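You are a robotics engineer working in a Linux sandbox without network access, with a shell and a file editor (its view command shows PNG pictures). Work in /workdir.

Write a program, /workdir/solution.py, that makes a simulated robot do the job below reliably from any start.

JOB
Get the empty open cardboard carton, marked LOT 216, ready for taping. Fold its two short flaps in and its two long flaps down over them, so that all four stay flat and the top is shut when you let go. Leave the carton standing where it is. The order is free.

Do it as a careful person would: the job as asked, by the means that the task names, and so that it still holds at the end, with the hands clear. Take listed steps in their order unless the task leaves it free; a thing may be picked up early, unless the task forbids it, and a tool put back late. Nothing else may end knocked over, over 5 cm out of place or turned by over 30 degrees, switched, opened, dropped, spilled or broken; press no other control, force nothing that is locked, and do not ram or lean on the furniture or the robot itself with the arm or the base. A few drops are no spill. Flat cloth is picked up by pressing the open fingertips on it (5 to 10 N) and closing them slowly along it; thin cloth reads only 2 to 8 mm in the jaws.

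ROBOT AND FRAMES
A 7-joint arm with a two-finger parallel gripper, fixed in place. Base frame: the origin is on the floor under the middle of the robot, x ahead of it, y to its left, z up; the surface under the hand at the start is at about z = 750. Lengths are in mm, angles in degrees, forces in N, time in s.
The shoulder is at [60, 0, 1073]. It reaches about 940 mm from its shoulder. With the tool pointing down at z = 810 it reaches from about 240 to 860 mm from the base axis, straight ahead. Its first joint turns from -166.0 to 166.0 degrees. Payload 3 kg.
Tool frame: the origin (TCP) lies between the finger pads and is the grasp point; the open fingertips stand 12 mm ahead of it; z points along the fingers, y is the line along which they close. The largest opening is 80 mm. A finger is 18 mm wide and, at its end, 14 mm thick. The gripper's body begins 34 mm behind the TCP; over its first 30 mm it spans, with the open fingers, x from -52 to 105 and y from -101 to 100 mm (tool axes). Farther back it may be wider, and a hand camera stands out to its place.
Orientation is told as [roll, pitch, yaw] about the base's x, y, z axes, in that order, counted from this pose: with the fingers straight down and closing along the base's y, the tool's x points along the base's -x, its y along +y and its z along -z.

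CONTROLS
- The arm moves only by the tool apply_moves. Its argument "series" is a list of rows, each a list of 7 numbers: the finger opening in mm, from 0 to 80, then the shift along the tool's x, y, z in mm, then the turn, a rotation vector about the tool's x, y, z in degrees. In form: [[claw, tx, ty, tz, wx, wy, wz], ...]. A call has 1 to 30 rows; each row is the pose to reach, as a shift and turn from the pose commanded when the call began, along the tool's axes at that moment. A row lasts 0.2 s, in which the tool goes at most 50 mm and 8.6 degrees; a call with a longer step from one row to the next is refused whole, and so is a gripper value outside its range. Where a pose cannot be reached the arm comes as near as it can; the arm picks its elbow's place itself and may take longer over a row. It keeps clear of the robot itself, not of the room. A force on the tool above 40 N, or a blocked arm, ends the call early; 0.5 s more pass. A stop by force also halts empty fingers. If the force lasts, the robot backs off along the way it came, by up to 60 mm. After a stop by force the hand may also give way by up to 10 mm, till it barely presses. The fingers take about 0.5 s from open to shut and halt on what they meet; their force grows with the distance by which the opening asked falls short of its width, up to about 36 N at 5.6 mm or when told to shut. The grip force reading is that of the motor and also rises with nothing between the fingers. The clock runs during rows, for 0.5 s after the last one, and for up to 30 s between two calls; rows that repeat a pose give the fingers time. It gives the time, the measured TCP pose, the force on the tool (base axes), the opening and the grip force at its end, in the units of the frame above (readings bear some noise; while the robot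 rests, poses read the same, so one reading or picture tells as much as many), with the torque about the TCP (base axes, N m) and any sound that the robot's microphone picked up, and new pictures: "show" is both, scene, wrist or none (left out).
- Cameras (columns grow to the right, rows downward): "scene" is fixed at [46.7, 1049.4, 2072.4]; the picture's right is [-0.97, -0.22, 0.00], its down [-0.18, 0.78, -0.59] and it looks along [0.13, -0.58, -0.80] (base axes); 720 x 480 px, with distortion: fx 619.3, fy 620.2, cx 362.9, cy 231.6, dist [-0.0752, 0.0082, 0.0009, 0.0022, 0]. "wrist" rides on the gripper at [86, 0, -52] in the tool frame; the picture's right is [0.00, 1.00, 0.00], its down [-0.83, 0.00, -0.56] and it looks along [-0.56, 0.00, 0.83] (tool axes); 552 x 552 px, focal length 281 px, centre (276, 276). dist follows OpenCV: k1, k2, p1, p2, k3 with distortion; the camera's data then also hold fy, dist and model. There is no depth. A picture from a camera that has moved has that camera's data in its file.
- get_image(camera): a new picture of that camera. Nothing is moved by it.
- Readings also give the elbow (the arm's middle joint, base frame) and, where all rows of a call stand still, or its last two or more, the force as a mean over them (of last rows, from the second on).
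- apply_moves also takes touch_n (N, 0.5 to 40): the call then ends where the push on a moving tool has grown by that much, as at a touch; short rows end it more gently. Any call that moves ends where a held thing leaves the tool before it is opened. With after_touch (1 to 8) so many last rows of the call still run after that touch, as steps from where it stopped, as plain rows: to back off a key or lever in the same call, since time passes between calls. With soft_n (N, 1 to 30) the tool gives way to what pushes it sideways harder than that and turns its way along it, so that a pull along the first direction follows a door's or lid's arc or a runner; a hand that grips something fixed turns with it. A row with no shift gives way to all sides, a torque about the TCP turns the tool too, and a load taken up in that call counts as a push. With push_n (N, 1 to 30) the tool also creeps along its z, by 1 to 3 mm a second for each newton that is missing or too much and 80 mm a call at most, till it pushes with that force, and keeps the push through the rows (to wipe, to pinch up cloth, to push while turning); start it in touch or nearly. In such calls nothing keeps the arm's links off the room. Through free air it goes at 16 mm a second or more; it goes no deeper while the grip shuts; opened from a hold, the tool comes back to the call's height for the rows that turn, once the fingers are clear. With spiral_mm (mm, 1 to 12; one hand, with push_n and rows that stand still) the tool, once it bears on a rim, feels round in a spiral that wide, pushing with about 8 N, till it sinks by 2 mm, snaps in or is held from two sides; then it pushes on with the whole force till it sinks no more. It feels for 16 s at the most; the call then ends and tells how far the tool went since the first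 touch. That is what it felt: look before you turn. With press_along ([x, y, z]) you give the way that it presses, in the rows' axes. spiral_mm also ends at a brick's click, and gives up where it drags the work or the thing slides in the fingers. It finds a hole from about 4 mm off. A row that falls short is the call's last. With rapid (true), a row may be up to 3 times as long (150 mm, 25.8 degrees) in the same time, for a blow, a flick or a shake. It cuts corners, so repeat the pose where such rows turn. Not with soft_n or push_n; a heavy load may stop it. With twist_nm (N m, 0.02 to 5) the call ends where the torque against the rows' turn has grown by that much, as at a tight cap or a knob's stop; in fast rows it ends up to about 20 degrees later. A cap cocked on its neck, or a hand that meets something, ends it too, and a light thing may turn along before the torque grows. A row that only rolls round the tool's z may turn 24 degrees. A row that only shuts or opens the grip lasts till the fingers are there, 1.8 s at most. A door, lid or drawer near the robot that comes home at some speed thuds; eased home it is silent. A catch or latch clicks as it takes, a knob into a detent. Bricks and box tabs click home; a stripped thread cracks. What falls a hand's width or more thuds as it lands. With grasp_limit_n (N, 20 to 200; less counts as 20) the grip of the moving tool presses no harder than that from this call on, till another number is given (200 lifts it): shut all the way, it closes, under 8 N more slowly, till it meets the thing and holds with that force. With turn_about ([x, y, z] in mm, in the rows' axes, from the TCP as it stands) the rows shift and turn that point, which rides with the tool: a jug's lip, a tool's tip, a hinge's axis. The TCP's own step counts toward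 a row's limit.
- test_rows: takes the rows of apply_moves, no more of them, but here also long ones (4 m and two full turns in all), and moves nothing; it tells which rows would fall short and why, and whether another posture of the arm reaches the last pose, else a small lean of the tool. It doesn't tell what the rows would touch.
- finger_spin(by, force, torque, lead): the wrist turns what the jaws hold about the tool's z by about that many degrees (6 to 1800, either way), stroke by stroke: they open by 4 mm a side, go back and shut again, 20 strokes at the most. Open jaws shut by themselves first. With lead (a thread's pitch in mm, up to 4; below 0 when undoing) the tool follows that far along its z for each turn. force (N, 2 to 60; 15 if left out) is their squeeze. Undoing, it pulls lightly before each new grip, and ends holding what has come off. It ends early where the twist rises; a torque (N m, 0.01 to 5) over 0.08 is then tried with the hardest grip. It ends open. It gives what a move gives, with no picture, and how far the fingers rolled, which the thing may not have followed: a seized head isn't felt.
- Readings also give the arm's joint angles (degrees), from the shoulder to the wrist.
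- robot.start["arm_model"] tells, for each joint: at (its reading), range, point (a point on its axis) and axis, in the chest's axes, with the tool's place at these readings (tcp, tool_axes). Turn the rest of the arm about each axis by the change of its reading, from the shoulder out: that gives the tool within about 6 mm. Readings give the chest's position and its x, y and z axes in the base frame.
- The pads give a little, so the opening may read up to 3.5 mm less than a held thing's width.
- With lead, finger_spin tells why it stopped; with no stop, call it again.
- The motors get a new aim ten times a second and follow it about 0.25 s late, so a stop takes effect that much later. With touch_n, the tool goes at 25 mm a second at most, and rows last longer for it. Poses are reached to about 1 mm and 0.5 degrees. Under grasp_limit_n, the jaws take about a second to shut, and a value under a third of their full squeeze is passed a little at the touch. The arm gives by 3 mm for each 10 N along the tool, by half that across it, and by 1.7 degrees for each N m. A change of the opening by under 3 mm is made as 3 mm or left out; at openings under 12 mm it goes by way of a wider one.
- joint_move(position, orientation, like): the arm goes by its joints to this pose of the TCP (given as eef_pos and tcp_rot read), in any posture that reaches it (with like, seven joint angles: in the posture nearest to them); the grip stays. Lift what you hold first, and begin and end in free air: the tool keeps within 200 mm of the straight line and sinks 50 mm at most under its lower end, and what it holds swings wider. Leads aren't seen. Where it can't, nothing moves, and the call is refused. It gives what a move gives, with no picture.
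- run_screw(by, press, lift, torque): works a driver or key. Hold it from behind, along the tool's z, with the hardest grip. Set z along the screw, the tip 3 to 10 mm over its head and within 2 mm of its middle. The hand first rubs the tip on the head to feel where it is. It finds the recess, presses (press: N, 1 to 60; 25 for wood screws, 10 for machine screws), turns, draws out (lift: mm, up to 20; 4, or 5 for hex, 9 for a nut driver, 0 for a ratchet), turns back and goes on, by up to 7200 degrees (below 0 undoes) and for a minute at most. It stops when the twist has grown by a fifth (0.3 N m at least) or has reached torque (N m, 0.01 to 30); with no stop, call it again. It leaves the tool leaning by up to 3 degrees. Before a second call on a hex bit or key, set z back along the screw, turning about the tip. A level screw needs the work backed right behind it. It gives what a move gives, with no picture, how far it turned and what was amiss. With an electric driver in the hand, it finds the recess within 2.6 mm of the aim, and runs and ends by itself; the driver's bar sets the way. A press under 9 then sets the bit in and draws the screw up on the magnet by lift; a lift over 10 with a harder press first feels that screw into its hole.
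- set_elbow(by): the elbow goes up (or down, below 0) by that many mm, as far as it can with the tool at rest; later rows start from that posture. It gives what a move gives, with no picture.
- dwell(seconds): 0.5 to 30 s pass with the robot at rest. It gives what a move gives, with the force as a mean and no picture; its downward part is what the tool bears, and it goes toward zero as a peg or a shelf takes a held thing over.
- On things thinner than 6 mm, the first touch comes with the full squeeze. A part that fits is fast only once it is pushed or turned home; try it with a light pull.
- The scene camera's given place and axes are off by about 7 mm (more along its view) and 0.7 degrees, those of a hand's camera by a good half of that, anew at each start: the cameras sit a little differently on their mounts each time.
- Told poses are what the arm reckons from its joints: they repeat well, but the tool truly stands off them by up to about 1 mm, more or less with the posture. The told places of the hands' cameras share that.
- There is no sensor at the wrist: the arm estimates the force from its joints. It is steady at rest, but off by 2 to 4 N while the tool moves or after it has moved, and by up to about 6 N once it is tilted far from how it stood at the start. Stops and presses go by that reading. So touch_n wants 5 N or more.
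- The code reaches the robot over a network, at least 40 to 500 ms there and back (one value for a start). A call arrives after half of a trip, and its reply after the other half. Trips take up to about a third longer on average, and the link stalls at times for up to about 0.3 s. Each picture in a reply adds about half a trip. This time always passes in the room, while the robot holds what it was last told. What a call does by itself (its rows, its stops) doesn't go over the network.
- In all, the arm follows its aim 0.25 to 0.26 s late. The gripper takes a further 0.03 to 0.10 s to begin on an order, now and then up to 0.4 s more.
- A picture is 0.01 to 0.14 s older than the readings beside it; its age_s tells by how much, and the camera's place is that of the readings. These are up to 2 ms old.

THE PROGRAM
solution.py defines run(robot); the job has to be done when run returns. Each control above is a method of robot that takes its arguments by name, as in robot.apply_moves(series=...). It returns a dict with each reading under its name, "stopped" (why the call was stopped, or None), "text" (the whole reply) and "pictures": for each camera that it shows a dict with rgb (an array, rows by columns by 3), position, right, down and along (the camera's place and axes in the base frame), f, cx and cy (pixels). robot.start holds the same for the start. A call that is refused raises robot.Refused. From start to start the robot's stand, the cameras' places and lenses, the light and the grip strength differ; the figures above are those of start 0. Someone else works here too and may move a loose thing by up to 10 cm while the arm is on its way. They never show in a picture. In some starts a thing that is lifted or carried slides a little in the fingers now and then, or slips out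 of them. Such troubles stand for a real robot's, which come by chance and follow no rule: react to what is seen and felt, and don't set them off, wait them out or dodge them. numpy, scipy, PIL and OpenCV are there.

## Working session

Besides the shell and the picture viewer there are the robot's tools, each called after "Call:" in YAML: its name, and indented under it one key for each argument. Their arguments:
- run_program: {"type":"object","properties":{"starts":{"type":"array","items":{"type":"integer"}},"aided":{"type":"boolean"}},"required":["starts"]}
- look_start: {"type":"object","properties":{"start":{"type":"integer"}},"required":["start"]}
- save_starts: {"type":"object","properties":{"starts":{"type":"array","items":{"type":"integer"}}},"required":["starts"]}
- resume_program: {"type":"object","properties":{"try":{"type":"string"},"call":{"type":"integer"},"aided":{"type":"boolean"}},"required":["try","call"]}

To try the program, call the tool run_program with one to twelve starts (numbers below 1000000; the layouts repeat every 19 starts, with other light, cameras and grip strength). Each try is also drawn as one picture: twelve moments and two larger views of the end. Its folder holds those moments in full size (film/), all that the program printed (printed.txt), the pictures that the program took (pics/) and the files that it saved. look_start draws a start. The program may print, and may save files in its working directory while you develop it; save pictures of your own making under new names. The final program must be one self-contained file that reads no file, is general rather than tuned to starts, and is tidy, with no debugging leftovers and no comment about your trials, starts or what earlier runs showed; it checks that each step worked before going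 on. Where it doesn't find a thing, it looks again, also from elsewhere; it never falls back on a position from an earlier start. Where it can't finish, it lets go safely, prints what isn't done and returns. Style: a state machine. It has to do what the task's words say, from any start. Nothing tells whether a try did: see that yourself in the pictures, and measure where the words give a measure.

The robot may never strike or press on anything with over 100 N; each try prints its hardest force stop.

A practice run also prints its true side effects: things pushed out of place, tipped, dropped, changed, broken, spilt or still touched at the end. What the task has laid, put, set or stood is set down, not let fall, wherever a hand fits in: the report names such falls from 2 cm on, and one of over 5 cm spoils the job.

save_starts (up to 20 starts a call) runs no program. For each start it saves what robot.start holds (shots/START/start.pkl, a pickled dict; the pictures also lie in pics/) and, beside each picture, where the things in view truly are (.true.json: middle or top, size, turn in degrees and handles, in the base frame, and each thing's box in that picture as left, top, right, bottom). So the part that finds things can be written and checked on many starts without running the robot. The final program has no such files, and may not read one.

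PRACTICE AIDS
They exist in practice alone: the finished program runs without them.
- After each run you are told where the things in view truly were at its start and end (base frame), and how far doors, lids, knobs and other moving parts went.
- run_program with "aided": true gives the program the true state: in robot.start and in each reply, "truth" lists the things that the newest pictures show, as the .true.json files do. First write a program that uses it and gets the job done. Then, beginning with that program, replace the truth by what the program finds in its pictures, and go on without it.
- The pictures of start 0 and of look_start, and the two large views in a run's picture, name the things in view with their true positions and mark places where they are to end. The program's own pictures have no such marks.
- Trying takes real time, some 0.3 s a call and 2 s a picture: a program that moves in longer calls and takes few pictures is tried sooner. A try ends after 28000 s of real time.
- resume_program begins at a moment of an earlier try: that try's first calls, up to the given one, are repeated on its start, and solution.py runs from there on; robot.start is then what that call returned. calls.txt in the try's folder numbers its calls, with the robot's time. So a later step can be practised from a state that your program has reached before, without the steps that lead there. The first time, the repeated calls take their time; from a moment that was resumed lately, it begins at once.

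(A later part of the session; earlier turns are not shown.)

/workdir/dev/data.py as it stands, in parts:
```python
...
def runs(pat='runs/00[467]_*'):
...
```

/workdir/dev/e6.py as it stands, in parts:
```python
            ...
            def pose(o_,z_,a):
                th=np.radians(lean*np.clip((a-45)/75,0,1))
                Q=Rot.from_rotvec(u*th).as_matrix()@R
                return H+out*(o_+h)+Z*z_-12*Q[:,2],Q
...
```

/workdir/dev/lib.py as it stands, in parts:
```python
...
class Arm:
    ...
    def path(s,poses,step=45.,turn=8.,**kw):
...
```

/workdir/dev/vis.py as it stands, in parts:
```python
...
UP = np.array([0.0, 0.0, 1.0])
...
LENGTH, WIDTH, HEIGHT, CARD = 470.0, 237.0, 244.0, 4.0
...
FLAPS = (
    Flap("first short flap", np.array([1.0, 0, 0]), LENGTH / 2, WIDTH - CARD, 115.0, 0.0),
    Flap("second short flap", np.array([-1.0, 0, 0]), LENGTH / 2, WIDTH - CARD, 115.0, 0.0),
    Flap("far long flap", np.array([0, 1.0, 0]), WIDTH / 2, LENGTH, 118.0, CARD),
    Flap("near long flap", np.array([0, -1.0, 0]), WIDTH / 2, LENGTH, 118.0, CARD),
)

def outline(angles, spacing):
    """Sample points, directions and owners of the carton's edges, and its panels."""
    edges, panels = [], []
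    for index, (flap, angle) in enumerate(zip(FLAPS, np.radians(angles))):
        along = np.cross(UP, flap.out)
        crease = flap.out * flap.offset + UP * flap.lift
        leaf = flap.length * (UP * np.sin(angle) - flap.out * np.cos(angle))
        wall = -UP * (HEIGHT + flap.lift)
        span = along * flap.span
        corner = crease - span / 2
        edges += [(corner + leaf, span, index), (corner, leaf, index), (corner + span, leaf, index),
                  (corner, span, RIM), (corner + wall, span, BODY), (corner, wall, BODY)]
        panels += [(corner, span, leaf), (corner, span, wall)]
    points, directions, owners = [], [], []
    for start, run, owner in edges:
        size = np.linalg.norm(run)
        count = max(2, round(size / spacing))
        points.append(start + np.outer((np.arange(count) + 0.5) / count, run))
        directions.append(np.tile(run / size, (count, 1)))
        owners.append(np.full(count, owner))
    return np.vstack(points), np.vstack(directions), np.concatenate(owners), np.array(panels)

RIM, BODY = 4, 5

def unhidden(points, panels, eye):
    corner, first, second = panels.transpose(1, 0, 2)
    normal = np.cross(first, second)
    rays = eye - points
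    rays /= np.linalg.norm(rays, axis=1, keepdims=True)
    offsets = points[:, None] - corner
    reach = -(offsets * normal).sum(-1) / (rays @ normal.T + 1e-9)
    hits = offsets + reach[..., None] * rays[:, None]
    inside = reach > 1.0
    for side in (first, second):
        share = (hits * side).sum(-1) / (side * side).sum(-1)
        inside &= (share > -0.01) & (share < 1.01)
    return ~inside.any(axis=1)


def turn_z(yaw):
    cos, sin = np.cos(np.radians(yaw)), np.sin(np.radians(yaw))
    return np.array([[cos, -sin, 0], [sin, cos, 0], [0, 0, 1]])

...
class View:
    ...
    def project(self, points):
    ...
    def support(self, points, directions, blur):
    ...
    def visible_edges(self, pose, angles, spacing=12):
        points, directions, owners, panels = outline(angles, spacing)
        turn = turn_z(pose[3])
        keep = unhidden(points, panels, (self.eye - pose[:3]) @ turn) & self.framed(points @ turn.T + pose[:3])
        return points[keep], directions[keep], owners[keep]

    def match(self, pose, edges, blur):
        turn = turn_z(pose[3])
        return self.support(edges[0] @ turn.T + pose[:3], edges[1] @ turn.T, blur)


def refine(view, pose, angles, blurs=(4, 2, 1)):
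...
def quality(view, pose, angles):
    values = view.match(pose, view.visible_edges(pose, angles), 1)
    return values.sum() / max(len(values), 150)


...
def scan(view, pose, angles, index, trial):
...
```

```bash
cd /workdir; cat > dev/t2.py <<'E'
import sys,time; sys.path.insert(0,'dev')
from vis import *; from data import *
np.set_printoptions(precision=1,suppress=True,linewidth=200)
rng=np.random.default_rng(0)
trial=np.arange(-40,150,1.5)
for d,L in runs():
    print(d)
    for tag,o,tp,ta in L:
        if not (tag.startswith('surv') or tag.endswith('post')): continue
        line=f'  {tag:8s}'
        for cam in ('wrist','scene'):
            v=View(o['pictures'][cam])
            p=refine(v,tp+rng.normal(size=4)*[4,4,4,.5],ta)
            est=[]
            for i in range(4):
                if i<2 and max(ta[2:])<20: est.append(np.nan); continue
                sc=scan(v,p,ta,i,trial); est.append(trial[sc.argmax()]-ta[i])
            line+=f' | {p-tp} q{quality(v,p,ta):.2f} {np.array(est)}'
        print(line)
E
time python3 dev/t2.py
```

```text
runs/004_start2
  survey0  | [ 4.2 -5.5  2.   0.1] q0.73 [ 0.4  1.9 -2.6  0.4] | [-9.1 -4.5  6.  -0.7] q0.71 [3.4 0.4 0.4 0.4]
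  s+ post  | [ 4.3 -5.4  1.6  0. ] q0.73 [-2.2  1.8 -1.2  0.3] | [-9.4 -4.5  6.9 -0.7] q0.72 [  -0.7 -118.2    0.3    0.3]
  s- post  | [ 4.4 -5.4  1.7  0.1] q0.76 [ 0.9 -0.6 -1.3  1.7] | [-10.1  -4.4   8.7  -0.7] q0.77 [-2.1  2.4  0.2  0.2]
  l+ post  | [ 4.9 -5.7  0.8 -0. ] q0.79 [ 0.9 -0.6 -1.3  0.2] | [-10.1  -4.5   8.5  -0.7] q0.77 [-2.1  2.4  0.2  0.2]
  l- post  | [ 4.5 -6.3  1.5 -0. ] q0.79 [ 0.9 -0.6  0.2  0.2] | [-10.   -4.5   8.5  -0.7] q0.77 [-2.1  2.4  0.2  0.2]
runs/004_start3
  survey0  | [-2.7 -9.9  2.  -0. ] q0.70 [ 1.9  1.9 -4.1  0.4] | [-4.6 -0.9 -3.6  0.2] q0.74 [ 0.4  0.4  0.4 -1.1]
  s+ post  | [-3.2 -8.8  1.8  0.1] q0.72 [ 0.7  1.8 -2.7  0.3] | [-4.3 -0.6 -3.4  0.3] q0.76 [-2.3  0.3  0.3  0.3]
  s- post  | [-2.9 -9.9  1.7 -0.1] q0.74 [-0.6 -0.7 -2.8  0.2] | [-3.9 -0.5 -2.9  0.2] q0.78 [-2.1 84.8  0.2  0.2]
  l+ post  | [-2.9 -9.6  4.3 -0.1] q0.77 [  62.6    0.6   -0.8 -119.9] | [-2.6  1.2 -0.5  0.2] q0.81 [-1.9 86.1  0.7  0.1]
  l- post  | [ -5.7 -12.6   6.4   0. ] q0.78 [ nan  nan 51.7 -0.8] | [-1.8  2.9  4.7  0.1] q0.78 [ nan  nan -0.8  2.2]
runs/004_start4
  survey0  | [ 0.1 -4.   2.6  0.1] q0.71 [ 0.4  1.9 -1.1  0.4] | [ -8.1   3.7 -21.6  -0.7] q0.70 [ 0.4  1.9 -5.6 -1.1]
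  s+ post  | [-1.  -3.3  1.   0.3] q0.72 [ 0.7  1.8 -2.7  0.3] | [ -8.1   3.8 -21.4  -0.7] q0.69 [ 5.2  1.8 -5.7 -1.2]
  s- post  | [-0.6 -3.7  2.1  0.2] q0.77 [ 0.9 -0.8 -2.8  0.2] | [ -7.6   4.2 -20.5  -0.6] q0.72 [ 5.4 -2.3 -5.8 -1.3]
  l+ post  | [-0.6 -4.   4.5 -0. ] q0.78 [  62.5    0.6   -0.8 -121.4] | [ -4.2   5.9 -16.6  -0.6] q0.76 [89.5 -2.4  2.2  0.1]
  l- post  | [-2.6 -6.2  6.9  0.1] q0.81 [ nan  nan  0.7 -0.8] | [ -2.2   6.5 -12.4  -0.7] q0.80 [nan nan 0.7 0.7]
runs/006_start0
  survey0  | [ 6.1  3.6 -6.4  0.3] q0.69 [ 0.4  0.4 -1.1  0.4] | [ -8.9 -12.9 -19.6  -0.4] q0.65 [ 3.4 -1.1  0.4  0.4]
  s+ post  | [ 5.4  2.3 -7.4  0.3] q0.72 [-1.3  1.8 -1.2  1.8] | [ -8.8 -11.9 -17.2  -0.4] q0.67 [-2.8 -1.2  0.3  0.3]
  s- post  | [ 6.   2.2 -7.7  0.2] q0.77 [-1.2 -2.3 -1.3  1.7] | [ -9.7  -9.8 -14.2  -0.5] q0.70 [-2.7  3.7  0.2  0.2]
  l+ post  | [ 6.6  3.  -9.2  0.4] q0.71 [ -3.4  -1.7  -1.2 -29.2] | [ -9.3  -8.6 -14.2  -0.2] q0.75 [-1.9  2.8 -1.2  0.8]
  l- post  | [ 4.7  0.6 -8.   0.5] q0.78 [-1.7 -2.4 -1.1  2.2] | [-10.7  -5.5  -7.3  -0.3] q0.79 [ 52.3 110.1   0.4   0.7]
runs/006_start1
  survey0  | [-7.3  1.8  2.1 -0.2] q0.71 [ 1.9  1.9 -1.1  0.4] | [ 5.2  6.7 -0.8 -0.8] q0.66 [ 1.9 -1.1  0.4  0.4]
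  s+ post  | [-7.1  1.3  1.1 -0.1] q0.72 [ 0.2  1.8 -1.2  0.3] | [ 5.6  6.2 -1.2 -0.7] q0.68 [ 0.2 -1.2  0.3  0.3]
  s- post  | [-6.2  1.1  1.3 -0.1] q0.76 [ 0.4 -3.1 -2.8  0.2] | [ 4.8  7.7  0.3 -0.7] q0.72 [0.4 2.9 0.2 0.2]
  l+ post  | [-5.6  1.1  4.1  0. ] q0.78 [  -8.4   -6.9   -0.8 -120.9] | [ 4.7 10.7  1.8 -0.5] q0.80 [-0.9  3.6  0.7  0.6]
  l- post  | [-9.  -2.2  6.6 -0.1] q0.77 [ nan  nan  0.7 -0.8] | [ 4.6 13.5  6.7 -0.6] q0.81 [ nan  nan -0.8  0.7]
runs/006_start10
  survey0  | [-2.1 -2.1  6.3 -0.2] q0.72 [ 1.9  1.9 -1.1  0.4] | [2.5 8.2 0.3 0.7] q0.72 [ 0.4  0.4 -2.6 -4.1]
  s+ post  | [-2.4 -1.9  5.6 -0.2] q0.73 [-2.6  0.3 -1.2  0.3] | [3.5 8.2 0.9 0.6] q0.74 [90.4  0.3 -1.2 -4.2]
  s- post  | [-2.  -2.5  6.9 -0.1] q0.77 [ 0.5 -2.6 -1.3  0.2] | [3.2 8.  0.4 0.5] q0.76 [90.5 -1.1 -1.3 -2.8]
  l+ post  | [-1.4 -2.1  3.6  0.2] q0.71 [ -4.9  -2.5  -0.9 -30.7] | [3.8 7.9 0.2 0.8] q0.72 [89.6 -1.  -2.4 -5.2]
  l- post  | [-3.8 -3.4  4.3  0.1] q0.78 [-1.4 -2.2 -0.9  2.2] | [4.7 7.8 1.8 0.9] q0.78 [ 7.6  5.3  0.6 33.7]
runs/006_start11
  survey0  | [-2.   4.2 -0.7 -0. ] q0.68 [ 0.4  0.4 -1.1  0.4] | [  4.2   7.1 -14.    0.6] q0.64 [0.4 0.4 0.4 0.4]
  s+ post  | [-1.   5.1 -0.8  0.4] q0.70 [-1.3  0.3 -2.7  1.8] | [  3.6   6.7 -12.2   0.7] q0.68 [-1.3  0.3  0.3  0.3]
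  s- post  | [-0.2  4.8 -0.7  0.4] q0.74 [-1.1 -2.2 -1.3  1.7] | [  2.5   6.6 -10.2   0.7] q0.71 [-1.1  8.3  0.2  0.2]
  l+ post  | [-1.4  3.3 -3.8 -0.2] q0.70 [ -2.8  -3.4  -1.5 -29.9] | [  4.6   7.1 -10.    0.6] q0.70 [ -1.3   7.1   0.  -19.4]
  l- post  | [-1.6  3.3 -1.6 -0.1] q0.79 [-0.9 -2.4 -1.1  2.2] | [ 1.7  6.2 -8.5  0.3] q0.69 [ -2.4   5.1   1.9 101.2]
runs/006_start2
  survey0  | [ 4.4 -4.8  1.3  0.1] q0.71 [ 1.9  1.9 -2.6  0.4] | [-9.1 -4.5  5.9 -0.7] q0.71 [3.4 0.4 0.4 0.4]
  s+ post  | [ 4.4 -5.2  1.6  0. ] q0.72 [-0.5  1.8 -1.2  0.3] | [-9.4 -4.6  7.  -0.7] q0.72 [-2.   0.3  0.3  0.3]
  s- post  | [ 4.5 -5.6  2.1  0.1] q0.76 [-0.4 -2.7 -2.8  0.2] | [-10.   -4.6   8.6  -0.7] q0.77 [-1.9  3.3  0.2  0.2]
  l+ post  | [ 4.6 -5.3 -1.2  0. ] q0.69 [ -2.7  -1.1  -0.3 -30.5] | [-11.3  -0.4  15.1  -0.6] q0.79 [-2.7  1.9  1.2  1. ]
  l- post  | [ 2.  -7.8  2.3  0.3] q0.78 [-1.6 -2.3 -0.3  2.2] | [-15.1  -2.1  21.1  -0.7] q0.78 [148.4   5.2  -1.8  93.7]
runs/006_start5
  survey0  | [ 1.4  5.6 -7.3  0.1] q0.74 [ 1.9  1.9 -1.1  0.4] | [ 1.9 13.  14.8  0.3] q0.77 [-1.1  0.4  0.4 -1.1]
  s+ post  | [ 1.9  4.8 -6.2  0.2] q0.75 [-1.3  1.8 -1.2  0.3] | [ 1.9 13.2 14.8  0.4] q0.80 [-1.3  0.3  0.3 -1.2]
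  s- post  | [ 2.3  3.7 -8.8  0.1] q0.78 [-1.2 -3.3 -1.3  0.2] | [ 2.3 13.2 15.1  0.3] q0.84 [-1.2 -0.3  0.2 -1.3]
  l+ post  | [ 2.6  4.5 -5.4 -0.1] q0.81 [  -7.3   -8.3   -0.8 -120.8] | [ 1.6 12.7 15.5  0.3] q0.81 [ -1.3  -0.8 137.2  -0.8]
  l- post  | [-0.9  2.2 -1.7  0.1] q0.76 [ nan  nan  2.2 -0.8] | [ 2.6 14.6 17.7  0.2] q0.76 [  nan   nan 137.2   0.7]
runs/006_start6
  survey0  | [-0.4 -0.2 -1.2  0. ] q0.71 [ 0.4  1.9 -2.6  0.4] | [-15.    2.9   3.6   0.8] q0.72 [0.4 3.4 0.4 0.4]
  s+ post  | [-1.2  0.7 -1.8  0.1] q0.73 [ 0.5  1.8 -1.2  0.3] | [-14.6   2.7   4.3   0.8] q0.74 [2.  3.3 0.3 0.3]
  s- post  | [-0.9  0.6 -2.5  0. ] q0.76 [ 0.7 -2.2 -1.3  0.2] | [-14.2   2.6   4.5   0.7] q0.74 [ 2.2 -2.2  0.2  0.2]
  l+ post  | [-0.2  1.6 -2.5 -0. ] q0.66 [ -4.6 -30.2  -2.3 -29. ] | [-12.    2.    5.6   0.5] q0.75 [113.9  -0.2  -0.8  -0.5]
  l- post  | [-2.  -2.4 -1.  -0. ] q0.77 [-2.9 -2.4 -0.8  2.2] | [-9.5  1.4 10.7  0.5] q0.83 [114.1  -2.4  -0.8   0.7]
runs/006_start7
  survey0  | [ 0.2  3.5 -2.9 -0. ] q0.73 [ 1.9  1.9 -1.1  0.4] | [ 8.8  3.2 -3.2  0. ] q0.70 [1.9 0.4 0.4 0.4]
  s+ post  | [-0.2  3.6 -3.3  0.1] q0.76 [-1.4  1.8 -1.2  0.3] | [ 8.6  3.3 -3.2 -0. ] q0.69 [0.1 0.3 0.3 0.3]
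  s- post  | [ 1.3  3.1 -4.4  0. ] q0.76 [-1.3 -2.4 -2.8  0.2] | [10.2  1.6 -3.5 -0.1] q0.72 [-1.3  2.1  0.2  0.2]
  l+ post  | [ 1.6  3.  -2.4  0.1] q0.65 [ -6.5 -32.1  -2.5  -0.4] | [10.2  3.9 -3.3  0.3] q0.71 [-0.5  2.4 -2.5  1.1]
  l- post  | [-1.7  0.6 -2.8  0.2] q0.74 [ -2.4 -25.   -1.1   2.2] | [8.5 5.  0.5 0.2] q0.74 [ 36.6 125.   -1.1   0.7]
runs/006_start8
  survey0  | [-1.1  7.2 -6.8 -0.2] q0.72 [ 0.4  1.9 -1.1  0.4] | [ 2.  -0.5 -7.9 -0.1] q0.74 [0.4 1.9 0.4 0.4]
  s+ post  | [-1.2  7.3 -5.3 -0.1] q0.72 [-1.   1.8 -1.2  0.3] | [ 2.5 -2.  -6.6 -0.1] q0.74 [2.  1.8 0.3 0.3]
  s- post  | [-0.9  7.1 -4.6 -0.2] q0.75 [-0.9 -3.4 -1.3  0.2] | [ 2.6 -2.6 -6.1 -0.1] q0.75 [  2.1  -1.9 -62.8   0.2]
  l+ post  | [-1.4  7.4 -5.8 -0.1] q0.82 [ -10.6  -14.3   -0.8 -120. ] | [ 3.6 -3.5 -1.9 -0.1] q0.81 [ 4.4  0.7 -0.8  0. ]
  l- post  | [-4.5  3.6 -3.2 -0.1] q0.74 [  nan   nan   0.7 102.7] | [ 3.9 -7.   0.8 -0. ] q0.81 [  nan   nan   2.2 104.2]
runs/006_start9
  survey0  | [-3.3 -0.8 -1.6  0.2] q0.71 [ 1.9  1.9 -2.6  0.4] | [  3.6   5.9 -19.   -0.2] q0.72 [0.4 4.9 0.4 0.4]
  s+ post  | [-2.8 -0.8 -1.3  0.2] q0.73 [-1.5  1.8 -2.7  0.3] | [  4.7   5.4 -17.3  -0.1] q0.74 [  3.    4.8 -29.7   0.3]
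  s- post  | [-1.8 -1.5 -1.7  0.2] q0.76 [-1.3 -2.2 -2.8  0.2] | [  4.7   5.2 -17.1  -0.1] q0.73 [ 3.2 -2.2  0.2  0.2]
  l+ post  | [-1.4 -0.4 -0.5  0.2] q0.69 [ -6.6  -4.4  -2.6 -29.2] | [  6.5   6.2 -15.4  -0.4] q0.75 [107.4  -2.9  -2.6   0.8]
  l- post  | [-4.7 -2.5 -0.5  0. ] q0.79 [-3.4 -2.4 -1.   2.2] | [ 8.4  5.1 -9.8 -0.3] q0.80 [107.6  48.6  -1.    0.7]
runs/007_start12
  survey0  | [ 1.2 -1.8 -1.4 -0.4] q0.73 [ 1.9  1.9 -1.1  0.4] | [ 0.3 -2.  -6.6  0.1] q0.65 [ 0.4  1.9  1.9 -1.1]
  s+ post  | [ 0.5 -1.1 -1.6 -0.3] q0.76 [-0.4  1.8 -1.2  0.3] | [ 0.5 -1.8 -6.3  0.2] q0.69 [92.6  1.8 -5.7 -1.2]
  s- post  | [ 1.1 -1.7 -1.8 -0.4] q0.78 [-0.2 -0.4 -1.3  0.2] | [ 0.6 -1.9 -6.4  0.2] q0.72 [92.8 -1.9 -5.8 -1.3]
  l+ post  | [ 0.8 -1.7  0.9 -0.3] q0.82 [   0.    -0.2   -0.8 -121.4] | [ 3.9 -0.1 -3.   0. ] q0.78 [93.  -1.7  0.7  0.1]
  l- post  | [-1.3 -4.4  3.5 -0.4] q0.79 [ nan  nan  0.7 -0.8] | [6.7 0.4 2.5 0.1] q0.81 [ nan  nan -0.8  0.7]
runs/007_start13
  survey0  | [  1.8   0.7 -10.5   0.2] q0.71 [ 1.9  1.9 -2.6  0.4] | [11.3 -1.7 -6.8 -0.2] q0.66 [0.4 0.4 0.4 1.9]
  s+ post  | [ 0.5  2.1 -9.3  0.2] q0.74 [ 0.4  1.8 -2.7  0.3] | [14.6 -2.9 -3.7 -0.1] q0.68 [6.4 1.8 0.3 0.3]
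  s- post  | [  0.7   1.4 -10.9   0.1] q0.76 [ 0.6  0.9 -1.3  0.2] | [15.  -2.6 -2.1 -0.2] q0.70 [ 5.1 -2.1  0.2  0.2]
  l+ post  | [ 0.2  1.8 -7.9  0.2] q0.82 [   0.8   65.6   -0.8 -121.4] | [16.4 -2.3 -1.  -0.3] q0.77 [104.3  -1.9   0.7   0.1]
  l- post  | [-2.4 -1.3 -5.7  0.2] q0.80 [nan nan 0.7 0.7] | [17.8 -2.6  2.4 -0.2] q0.81 [nan nan 3.7 2.2]
runs/007_start14
  survey0  | [-1.5 -6.3 12.1 -0.1] q0.74 [ 1.9  1.9 -2.6  0.4] | [-1.6 -8.7  9.6 -0. ] q0.75 [0.4 0.4 1.9 0.4]
  s+ post  | [-2.6 -5.9 11.9 -0. ] q0.76 [-0.2  1.8 -1.2  0.3] | [ -1.1 -11.   12.   -0. ] q0.75 [4.3 0.3 0.3 0.3]
  s- post  | [-1.6 -6.4 12.  -0.1] q0.77 [ 0.  -0.3 -2.8  0.2] | [ -1.3 -11.3  12.7  -0.1] q0.75 [  4.5  -1.8 -65.8   0.2]
  l+ post  | [-2.  -6.5 14.1 -0.1] q0.82 [ 0.2 -0.1 -0.8  0.1] | [ -0.9 -12.5  15.2  -0.1] q0.76 [105.2  50.9  -0.8   0.1]
  l- post  | [-3.8 -8.7 17.3 -0. ] q0.80 [ nan  nan  0.7 -0.8] | [ -1.9 -15.4  17.2  -0.2] q0.76 [ nan  nan  0.7 -0.8]
runs/007_start15
  survey0  | [ 2.8 -1.6 -3.6  0.5] q0.72 [ 1.9  1.9 -2.6  0.4] | [-1.   8.2  7.4 -0.1] q0.75 [-1.1  0.4  0.4 -1.1]
  s+ post  | [ 2.1 -0.1 -3.1  0.5] q0.74 [ 0.3  1.8 -1.2  0.3] | [-0.4  8.7  8.  -0.1] q0.79 [-1.2  0.3  0.3  0.3]
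  s- post  | [ 2.6 -0.8 -3.2  0.5] q0.78 [ 0.5 -0.1 -1.3  0.2] | [-0.1 10.6  9.2  0. ] q0.83 [-1.  91.4  0.2  0.2]
  l+ post  | [ 1.9 -0.9 -0.6  0.5] q0.82 [   0.7    0.1   -0.8 -119.9] | [-1.   9.2  9.3 -0.1] q0.80 [-0.8 91.6  0.7 -1.4]
  l- post  | [-0.6 -3.7  2.4  0.5] q0.77 [ nan  nan 96.7 -0.8] | [-0.6 11.3 11.5 -0.1] q0.74 [nan nan 0.7 0.7]
runs/007_start16
  survey0  | [ 4.3  4.5 -1.6  0.5] q0.74 [ 1.9  1.9 -2.6  0.4] | [19.7  5.9  9.1  0.7] q0.68 [9.4 0.4 0.4 0.4]
  s+ post  | [ 4.1  4.1 -0.9  0.3] q0.75 [ 0.5  1.8 -2.7  0.3] | [19.4  6.   9.   0.7] q0.68 [-1.   0.3  0.3  0.3]
  s- post  | [ 5.2  3.2 -3.3  0.3] q0.78 [ 0.6  0.5 -1.3  0.2] | [19.3  5.9  9.7  0.7] q0.71 [-0.9  2.   0.2  0.2]
  l+ post  | [4.1 2.8 0.3 0.3] q0.82 [  63.8   65.2   -0.8 -119.9] | [18.   8.8 13.9  0.6] q0.78 [-2.2  2.2  0.7  0.1]
  l- post  | [2.5 1.7 3.5 0.2] q0.79 [ nan  nan  2.2 -0.8] | [15.7  9.5 18.8  0.4] q0.79 [nan nan 0.7 0.7]
runs/007_start17
  survey0  | [-1.5  0.2 -6.   0. ] q0.73 [ 1.9  1.9 -1.1  0.4] | [-5.7  7.  17.  -0.3] q0.77 [-1.1 -1.1  1.9 -1.1]
  s+ post  | [-1.8  0.9 -6.   0.1] q0.74 [-4.1  1.8 -1.2  0.3] | [-3.8  7.8 18.2 -0.3] q0.79 [90.4 -1.2  1.8 -1.2]
  s- post  | [-1.2  0.1 -6.   0.2] q0.75 [-4.  -3.5 -1.3  0.2] | [-3.5  8.2 18.3 -0.3] q0.82 [90.5 -0.5  1.7 -1.3]
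  l+ post  | [-1.6  0.2 -4.3  0. ] q0.82 [  66.7   65.7   -0.8 -119.9] | [-5.2  6.8 18.1 -0.3] q0.81 [90.7 -0.3  0.7 -2.9]
  l- post  | [-4.3 -3.1 -0.9  0.1] q0.79 [ nan  nan  0.7 -0.8] | [-3.3  7.7 20.4 -0.3] q0.73 [nan nan 0.7 0.7]
runs/007_start18
  survey0  | [ 5.  -1.2  1.2  0.5] q0.74 [ 1.9  1.9 -1.1  0.4] | [-18.1  -5.7   9.    0.8] q0.66 [ 0.4  1.9 -4.1 -1.1]
  s+ post  | [ 4.2 -0.8  0.2  0.6] q0.73 [-0.1  1.8 -1.2  0.3] | [-17.6  -5.5   9.5   0.8] q0.68 [-1.6  1.8 -4.2 -1.2]
  s- post  | [ 4.4 -1.6  0.3  0.7] q0.78 [ 0.1  0.1 -1.3  0.2] | [-16.9  -4.8  10.6   0.8] q0.70 [-1.4 -2.9  1.7 -1.3]
  l+ post  | [ 4.5 -1.5  3.   0.5] q0.83 [   0.3    0.3   -0.8 -119.9] | [-15.5  -3.   12.7   0.8] q0.79 [82.8 69.3  0.7 -1.4]
  l- post  | [ 1.9 -4.4  5.4  0.7] q0.77 [ nan  nan  0.7 -0.8] | [-13.8  -1.8  17.9   0.7] q0.81 [ nan  nan -0.8  0.7]
runs/007_start19
  survey0  | [-0.6  4.9  2.6  0.3] q0.73 [ 1.9  1.9 -1.1  0.4] | [-8.7 -3.8 -3.6 -0.3] q0.68 [-1.1  0.4  0.4  0.4]
  s+ post  | [-0.8  4.8  2.8  0.4] q0.74 [-0.5  1.8 -2.7  0.3] | [-8.7 -3.7 -3.7 -0.3] q0.70 [-0.5  0.3  0.3  0.3]
  s- post  | [-0.1  4.4  2.   0.3] q0.78 [-0.3  0.3 -1.3  0.2] | [-9.7 -3.4 -2.9 -0.3] q0.71 [-0.3  4.8  0.2  0.2]
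  l+ post  | [-0.1  4.   5.6  0.3] q0.80 [  -0.1   63.5   -0.8 -121.4] | [-13.1  -4.3   1.8  -0.2] q0.72 [43.4  5.   0.7  0.1]
  l- post  | [-2.5  2.   6.8  0.3] q0.81 [ nan  nan  0.7 -0.8] | [-13.2  -4.3   1.6  -0.1] q0.79 [nan nan 0.7 0.7]
runs/007_start20
  survey0  | [-1.2  0.9  2.5  0.3] q0.74 [ 1.9  1.9 -2.6  0.4] | [ 5.9 -8.8  3.8 -0.3] q0.71 [ 0.4  1.9 -2.6  0.4]
  s+ post  | [-1.1  1.1  1.9  0.3] q0.74 [-2.   1.8 -1.2  0.3] | [ 6.5 -8.   4.9 -0.2] q0.69 [-2.   0.3 -2.7 -1.2]
  s- post  | [-1.   0.8  2.5  0.2] q0.77 [-3.4  0.6 -1.3  0.2] | [ 6.7 -7.8  5.3 -0.2] q0.73 [-1.9 -3.9  0.2 -1.3]
  l+ post  | [-1.   0.8  4.5  0.3] q0.80 [  64.3   63.8   -0.8 -121.4] | [ 8.5 -6.2  7.4 -0.2] q0.78 [80.8 -2.2  0.7  0.1]
  l- post  | [-3.1 -2.3  6.4  0.3] q0.80 [ nan  nan  0.7 -0.8] | [ 9.8 -5.  11.5 -0.2] q0.82 [nan nan 2.2 0.7]
runs/007_start22
  survey0  | [ 5.   1.3 -1.1  0.4] q0.76 [ 1.9  1.9 -1.1  0.4] | [-5.8  8.4 -5.7 -0.1] q0.69 [0.4 7.9 0.4 0.4]
  s+ post  | [ 4.4  2.  -0.8  0.5] q0.76 [ 0.3  1.8 -1.2  0.3] | [-5.5  7.3 -3.9 -0.2] q0.71 [ 1.8  7.8 -1.2  0.3]
  s- post  | [ 4.4  1.7 -0.6  0.4] q0.78 [ 0.4  0.3 -1.3  0.2] | [-5.4  7.2 -4.2 -0.2] q0.72 [ 1.9 -1.2  0.2  0.2]
  l+ post  | [4.2 1.4 2.2 0.4] q0.80 [   0.6   65.1   -0.8 -119.9] | [-3.9  6.  -0.6 -0.2] q0.79 [ 2.1 -2.4  0.7  0.1]
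  l- post  | [ 2.3 -0.5  3.9  0.4] q0.81 [ nan  nan  0.7 -0.8] | [-3.7  2.   4.5 -0.1] q0.81 [ nan  nan  0.7 93.7]
real	2m9.427s
user	2m8.744s
sys	0m0.340s
```

```bash
cd /workdir; python3 - <<'E'
s=open('dev/vis.py').read()
a=s.index('def outline'); b=s.index('RIM, BODY = 4, 5')
s=s[:a]+'''def panels_of(angles):
    """Both faces of every flap and wall, each as a corner and two sides."""
    panels = []
    for flap, angle in zip(FLAPS, np.radians(angles)):
        along = np.cross(UP, flap.out)
        crease = flap.out * flap.offset + UP * flap.lift
        leaf = UP * np.sin(angle) - flap.out * np.cos(angle)
        normal = UP * np.cos(angle) + flap.out * np.sin(angle)
        for face in (-CARD / 2, CARD / 2):
            wall_span = LENGTH + WIDTH - 2 * flap.offset + 2 * face
            panels.append((crease + normal * face - along * flap.span / 2, along * flap.span, leaf * flap.length))
            panels.append((crease + flap.out * face - along * wall_span / 2, along * wall_span, -UP * (HEIGHT + flap.lift)))
    return np.array(panels)


def outline(angles, spacing):
    panels = panels_of(angles)
    corner, across, away = panels.transpose(1, 0, 2)
    starts = np.vstack([corner, corner, corner + away, corner + across])
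    runs = np.vstack([across, away, across, away])
    sizes = np.linalg.norm(runs, axis=1)
    counts = np.ceil(sizes / spacing).astype(int)
    edge = np.repeat(np.arange(len(runs)), counts)
    share = (np.arange(len(edge)) - (np.cumsum(counts) - counts)[edge] + 0.5) / counts[edge]
    return starts[edge] + share[:, None] * runs[edge], (runs / sizes[:, None])[edge], edge, panels

'''+s[b:]
s=s.replace("inside &= (share > -0.01) & (share < 1.01)","inside &= (share > 0) & (share < 1)").replace("inside = reach > 1.0","inside = reach > 0.5")
open('dev/vis2.py','w').write(s)
E
cat > dev/t3.py <<'E'
import sys,time; sys.path.insert(0,'dev')
import vis2 as V; from vis2 import *; from data import *
from scipy.spatial.transform import Rotation as Rot
np.set_printoptions(precision=1,suppress=True,linewidth=200)
items=[]
for d,L in runs('runs/007_start1[2-6]'):
    for tag,o,tp,ta in L:
        if tag in('survey0','s- post','l- post'):
          for cam in ('wrist','scene'):
            v=View(o['pictures'][cam]); p=refine(v,tp,ta)
            e=v.visible_edges(p,ta); ax=v.axes.copy()
            def f(x):
                r=Rot.from_rotvec(np.radians([x[4],x[5],0])).as_matrix()
                T=r@turn_z(x[3]); return -v.support(e[0]@T.T+x[:3],e[1]@T.T,.7).mean()
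            x0=np.r_[p,0,0]
            x=minimize(f,x0,method='Nelder-Mead',options={'initial_simplex':x0+np.vstack([np.zeros(6),np.diag([2,2,2,.4,.4,.4])]),'xatol':.02,'fatol':1e-4}).x
            T=Rot.from_rotvec(np.radians([x[4],x[5],0])).as_matrix()@turn_z(x[3])
            items.append((v,x[:3],T,ta,o['pictures'][cam]['rgb'],cam,tag)); print(d,tag,cam,p-tp,x-np.r_[tp,0,0],round(-f(x),2))
def total():
    t=0
    for v,c,T,ta,*_ in items:
        P,D,_,pan=outline(ta,10); k=unhidden(P,pan,(v.eye-c)@T)
        t+=v.support(P[k]@T.T+c,D[k]@T.T,.7).mean()
    return t/len(items)
F0=V.FLAPS
for idx,field in (((0,1),'span'),((0,1),'length'),((2,3),'span'),((2,3),'length')):
    r=[]
    for dl in range(-6,7,1):
        V.FLAPS=tuple(f._replace(**{field:getattr(f,field)+dl}) if i in idx else f for i,f in enumerate(F0))
        r.append(total())
    print(idx,field,getattr(F0[idx[0]],field),'best',np.argmax(r)-6,np.round(np.array(r)*1000))
V.FLAPS=F0
ims=[]
for v,c,T,ta,rgb,cam,tag in items[:6:2]:
    im=cv2.resize(rgb[90:400,:,::-1].copy(),None,fx=2.5,fy=2.5,interpolation=cv2.INTER_CUBIC)
    P,D,_,pan=outline(ta,10); k=unhidden(P,pan,(v.eye-c)@T)
    for q in v.project(P[k]@T.T+c): cv2.circle(im,(int((q[0]+.5)*2.5),int((q[1]-89.5)*2.5)),1,(0,0,255),-1)
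    ims.append(im)
cv2.imwrite('/tmp/fit.png',np.vstack(ims[:2]))
E
time python3 dev/t3.py
```

```text
runs/007_start12 survey0 wrist [ 0.2 -2.7 -0.5 -0.4] [ 0.4 -2.9 -0.6 -0.4  0.2 -0.1] 0.81
runs/007_start12 survey0 scene [ 2.4 -1.5 -4.5  0.1] [ 1.9 -1.8 -5.8  0.1 -0.5  0.9] 0.72
runs/007_start12 s- post wrist [ 0.4 -2.5 -2.  -0.4] [ 0.8 -2.  -3.2 -0.5  0.3 -0.5] 0.84
runs/007_start12 s- post scene [ 1.5 -1.9 -6.3 -0. ] [ 0.5 -2.4 -7.7  0.1 -0.3  0.8] 0.78
runs/007_start12 l- post wrist [ 0.2 -3.   0.4 -0.4] [ 0.8 -3.2  1.3 -0.4  0.1  0.2] 0.86
runs/007_start12 l- post scene [ 3.1 -1.3 -3.9 -0. ] [ 2.7 -1.8 -4.8 -0.2 -0.3  0.8] 0.88
runs/007_start13 survey0 wrist [ 0.7 -0.3 -9.3  0.2] [ 0.5 -0.4 -9.1  0.2 -0.2  0.1] 0.79
runs/007_start13 survey0 scene [12.6 -2.6 -5.  -0.1] [13.6 -2.3 -3.3  0.1 -0.5 -0.2] 0.74
runs/007_start13 s- post wrist [ -0.2   0.8 -10.6   0.1] [ -0.7   1.  -11.    0.   -0.3  -0.4] 0.83
runs/007_start13 s- post scene [13.5 -2.5 -3.8 -0.1] [14.  -2.1 -2.9  0.1 -0.3 -0. ] 0.76
runs/007_start13 l- post wrist [-0.3  0.2 -8.6  0.2] [-0.3  0.2 -7.4  0.2 -0.4  0.4] 0.87
runs/007_start13 l- post scene [13.2 -2.2 -4.6 -0.2] [13.7 -1.8 -4.2 -0.  -0.4 -0.3] 0.87
runs/007_start14 survey0 wrist [-2.5 -7.3 13.1 -0.1] [-2.1 -7.5 12.9 -0.   0.3 -0.1] 0.82
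runs/007_start14 survey0 scene [ -1.4 -11.   11.9  -0. ] [ -1.4 -11.   12.1  -0.    0.   -0. ] 0.77
runs/007_start14 s- post wrist [-2.5 -7.3 11.7 -0.1] [-2.1 -6.9 10.8 -0.1  0.3 -0.3] 0.84
runs/007_start14 s- post scene [ -1.4 -10.9  11.5  -0.1] [ -1.1 -10.7  11.6  -0.    0.2  -0. ] 0.79
runs/007_start14 l- post wrist [-2.5 -7.4 14.2 -0.1] [-2.2 -7.5 14.6 -0.   0.1  0.1] 0.86
runs/007_start14 l- post scene [ -1.6 -11.   10.5  -0.2] [ -1.8 -10.6   9.2  -0.1   0.3  -0. ] 0.82
runs/007_start15 survey0 wrist [ 1.8 -2.5 -2.4  0.4] [ 1.7 -2.8 -2.2  0.4 -0.1  0.2] 0.8
runs/007_start15 survey0 scene [-2.6  6.6  6.9 -0.1] [-2.6  6.8  7.1 -0.1 -0.   0.2] 0.83
runs/007_start15 s- post wrist [ 2.1 -1.6 -3.6  0.4] [ 2.  -1.7 -3.7  0.4  0.1 -0.1] 0.83
runs/007_start15 s- post scene [-3.   6.9  6.5  0. ] [-3.5  6.5  6.1  0.1 -0.1  0.2] 0.88
runs/007_start15 l- post wrist [ 1.  -2.3 -0.8  0.4] [ 2.1 -3.2 -0.1  0.4  0.2  0.7] 0.84
runs/007_start15 l- post scene [-3.   7.2  7.  -0.1] [-4.3  6.3  5.6  0.1 -0.5 -0.2] 0.82
runs/007_start16 survey0 wrist [ 3.1  3.5 -0.6  0.5] [ 4.   3.2 -1.2  0.6  0.6 -0.1] 0.81
runs/007_start16 survey0 scene [19.   6.7 10.3  0.7] [20.2  5.8  8.   0.8  0.1 -1. ] 0.76
runs/007_start16 s- post wrist [ 4.4  2.2 -3.   0.2] [ 5.1  2.6 -4.2  0.3  0.6 -0.3] 0.83
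runs/007_start16 s- post scene [19.3  5.9  8.6  0.5] [19.4  6.5  8.9  0.9  0.6 -0.6] 0.79
runs/007_start16 l- post wrist [4.1 3.4 1.2 0.3] [ 4.2  3.5  1.4  0.3  0.2 -0.1] 0.85
runs/007_start16 l- post scene [19.7  5.9 10.5  0.4] [19.6  5.2 10.1  0.3  0.1 -0.3] 0.81
(0, 1) span 233.0 best -6 [779. 779. 778. 778. 779. 778. 777. 776. 775. 774. 772. 770. 768.]
(0, 1) length 115.0 best 1 [721. 725. 732. 743. 757. 769. 777. 780. 780. 775. 769. 759. 747.]
(2, 3) span 470.0 best 0 [754. 759. 765. 770. 774. 777. 777. 777. 775. 773. 770. 766. 763.]
(2, 3) length 118.0 best 0 [684. 707. 731. 750. 763. 769. 777. 776. 772. 764. 752. 736. 719.]
real	0m7.818s
user	0m7.428s
sys	0m0.493s
```

View /tmp/fit.png

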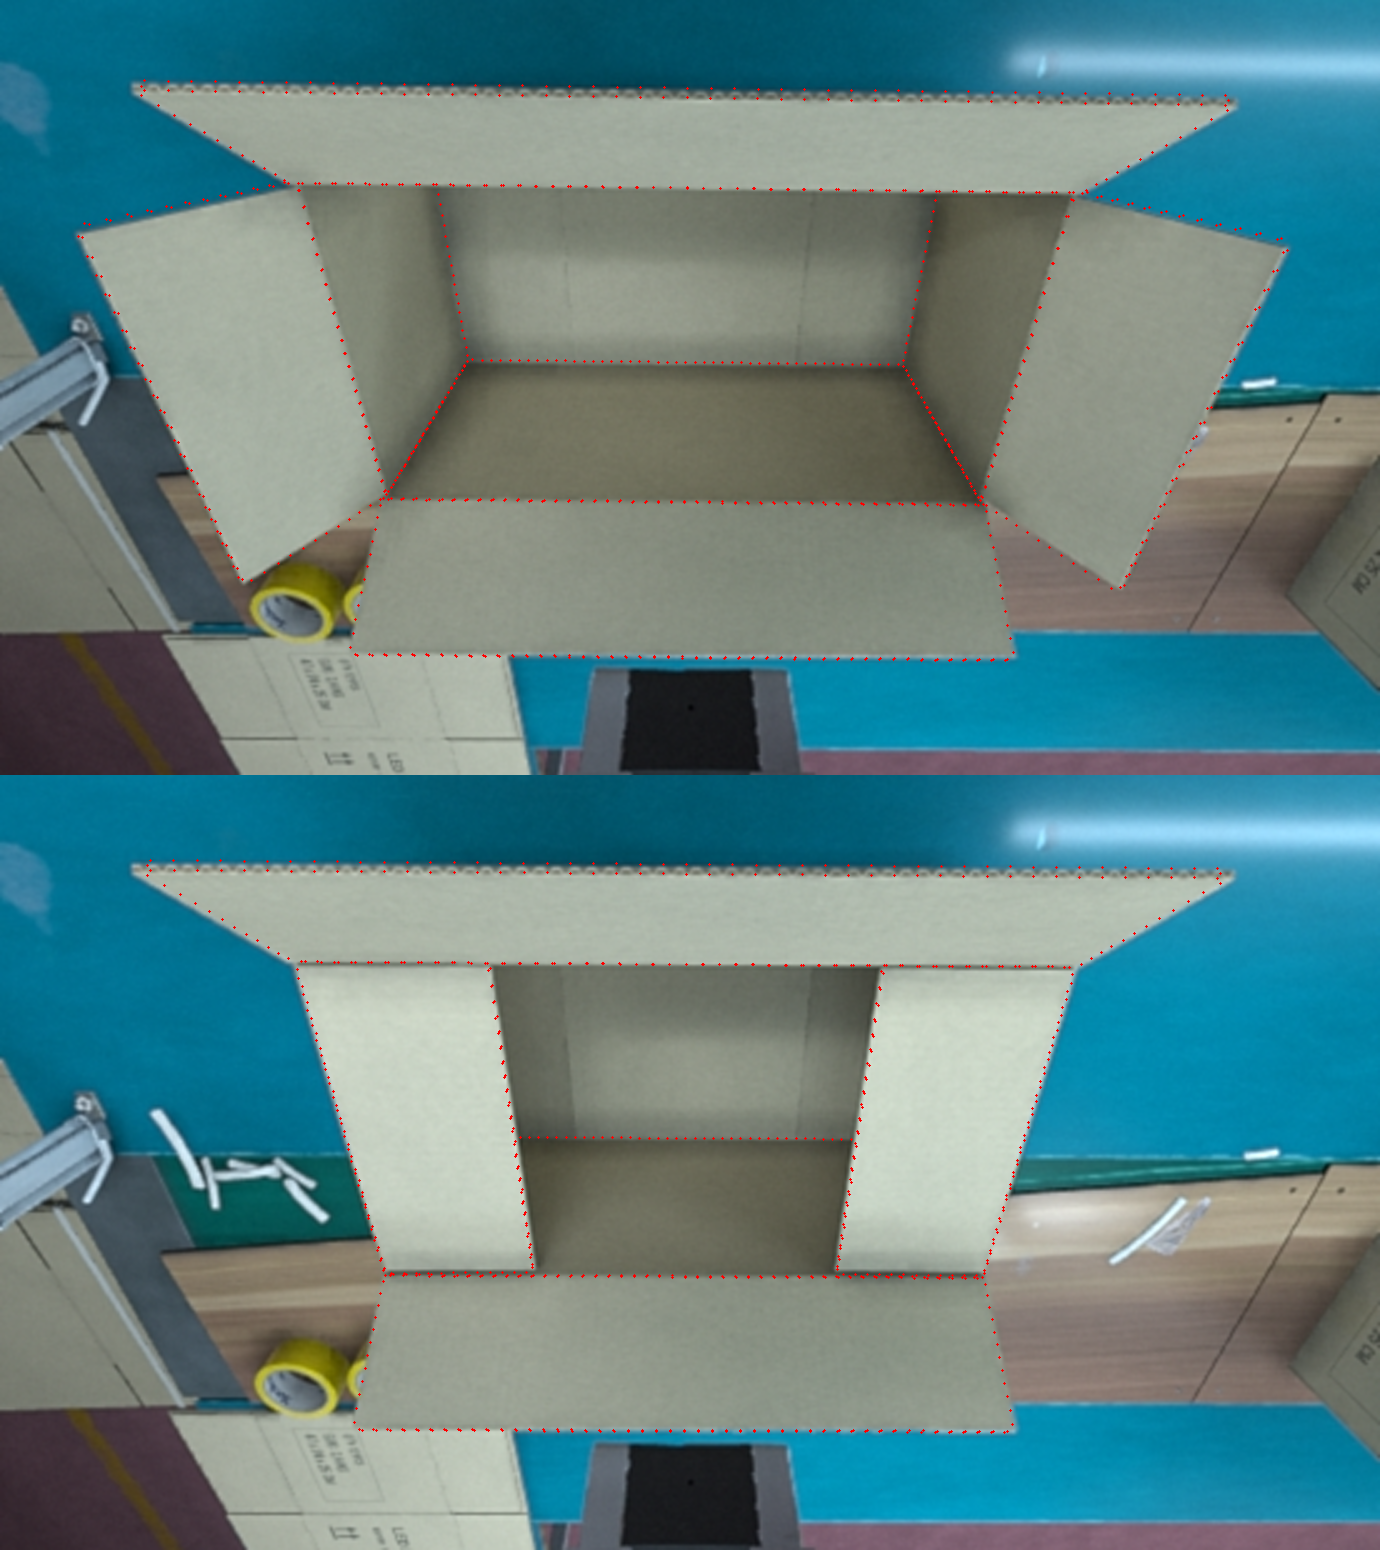

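```bash
cd /workdir; sed -i 's/WIDTH - CARD, 115.0/WIDTH - 2 * CARD, 116.0/' dev/vis2.py; cat >> dev/vis2.py <<'E'

from scipy.spatial.distance import cdist
def evidence(view, pose, angles, base=0.3):
    points, directions, _ = view.visible_edges(pose, angles, 10)
    turn = turn_z(pose[3])
    pixels = view.project(points @ turn.T + pose[:3])
    crowding = np.exp(-cdist(pixels, pixels, "sqeuclidean") / 50).sum(1)
    return ((view.match(pose, (points, directions), 1) - base) / crowding).sum()
E
cat > dev/t4.py <<'E'
import sys,time; sys.path.insert(0,'dev')
from vis2 import *; from data import *
np.set_printoptions(precision=1,suppress=True,linewidth=200)
rng=np.random.default_rng(0)
trial=np.arange(-30,150,2.)
res=[]
for d,L in runs():
    for tag,o,tp,ta in L:
        if not (tag.startswith('surv') or tag.endswith('post')): continue
        idx={'su':[0,1,2,3],'s+':[0],'s-':[1],'l+':[2],'l-':[3]}[tag[:2]]
        vs=[View(o['pictures'][c]) for c in ('wrist','scene')]
        ps=[refine(v,tp+rng.normal(size=4)*[4,4,4,.5],ta) for v in vs]
        for i in idx:
            S=[]
            for v,p in zip(vs,ps):
                g=np.tile(ta,(len(trial),1)); g[:,i]=trial
                S.append([evidence(v,p,a) for a in g])
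            S=np.array(S); res.append((d,tag,i,ta[i],S))
pickle.dump((trial,res),open('/tmp/scan.pkl','wb'))
E
cat > dev/t4b.py <<'E'
import pickle,numpy as np
trial,res=pickle.load(open('/tmp/scan.pkl','rb'))
G={}
for d,tag,i,a,S in res:
    near=abs(trial-a)<9
    row=[]
    for s in (S[0],S[1],S.sum(0)):
        row+=[trial[s.argmax()]-a,s[near].max()-s[~near].max()]
    G.setdefault((tag,i),[]).append(row)
    if abs(row[4])>3.5 or row[5]<2: print(d,tag,i,a,np.round(row,1))
np.set_printoptions(precision=1,suppress=True,linewidth=200)
for k,r in G.items():
    r=np.array(r); print(k,'min',r.min(0),'max',r.max(0))
E
time python3 dev/t4.py; python3 dev/t4b.py
```

```text
('survey0', 0) min [-0.1 11.  -2.1  0.1 -0.1 12.4] max [-0.1 14.   7.9 17.7 -0.1 33.5]
('survey0', 1) min [-0.1  7.  -0.1  0.1 -0.1  9.9] max [-0.1 12.   5.9 16.1 -0.1 31.7]
('survey0', 2) min [-2.1  3.6 -0.1  0.4 -0.1  4.7] max [-0.1  6.   1.9 23.3  1.9 40.1]
('survey0', 3) min [-0.1  5.6 -6.1  0.7 -0.1 16.8] max [ 1.9 28.4  1.9 20.9 -0.1 44.2]
('s+ post', 0) min [-3.1  0.8 -2.6  0.8 -2.6  2.8] max [-0.5  2.7  3.4  8.3  1.4 11.3]
('s- post', 1) min [-4.5  0.3 -2.9  1.  -2.9  2.2] max [-0.2  5.7  4.9  9.1  0.9 17.4]
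('l+ post', 2) min [-1.   1.1 -2.   4.1 -1.4  9.8] max [ 1.7 18.4  2.2 17.5  1.  35.5]
('l- post', 3) min [ -0.3   5.5 -29.8  -0.5  -1.8   7.3] max [ 4.2 16.7  2.2 10.8  2.2 34. ]
real	4m18.405s
user	4m18.028s
sys	0m0.500s
```

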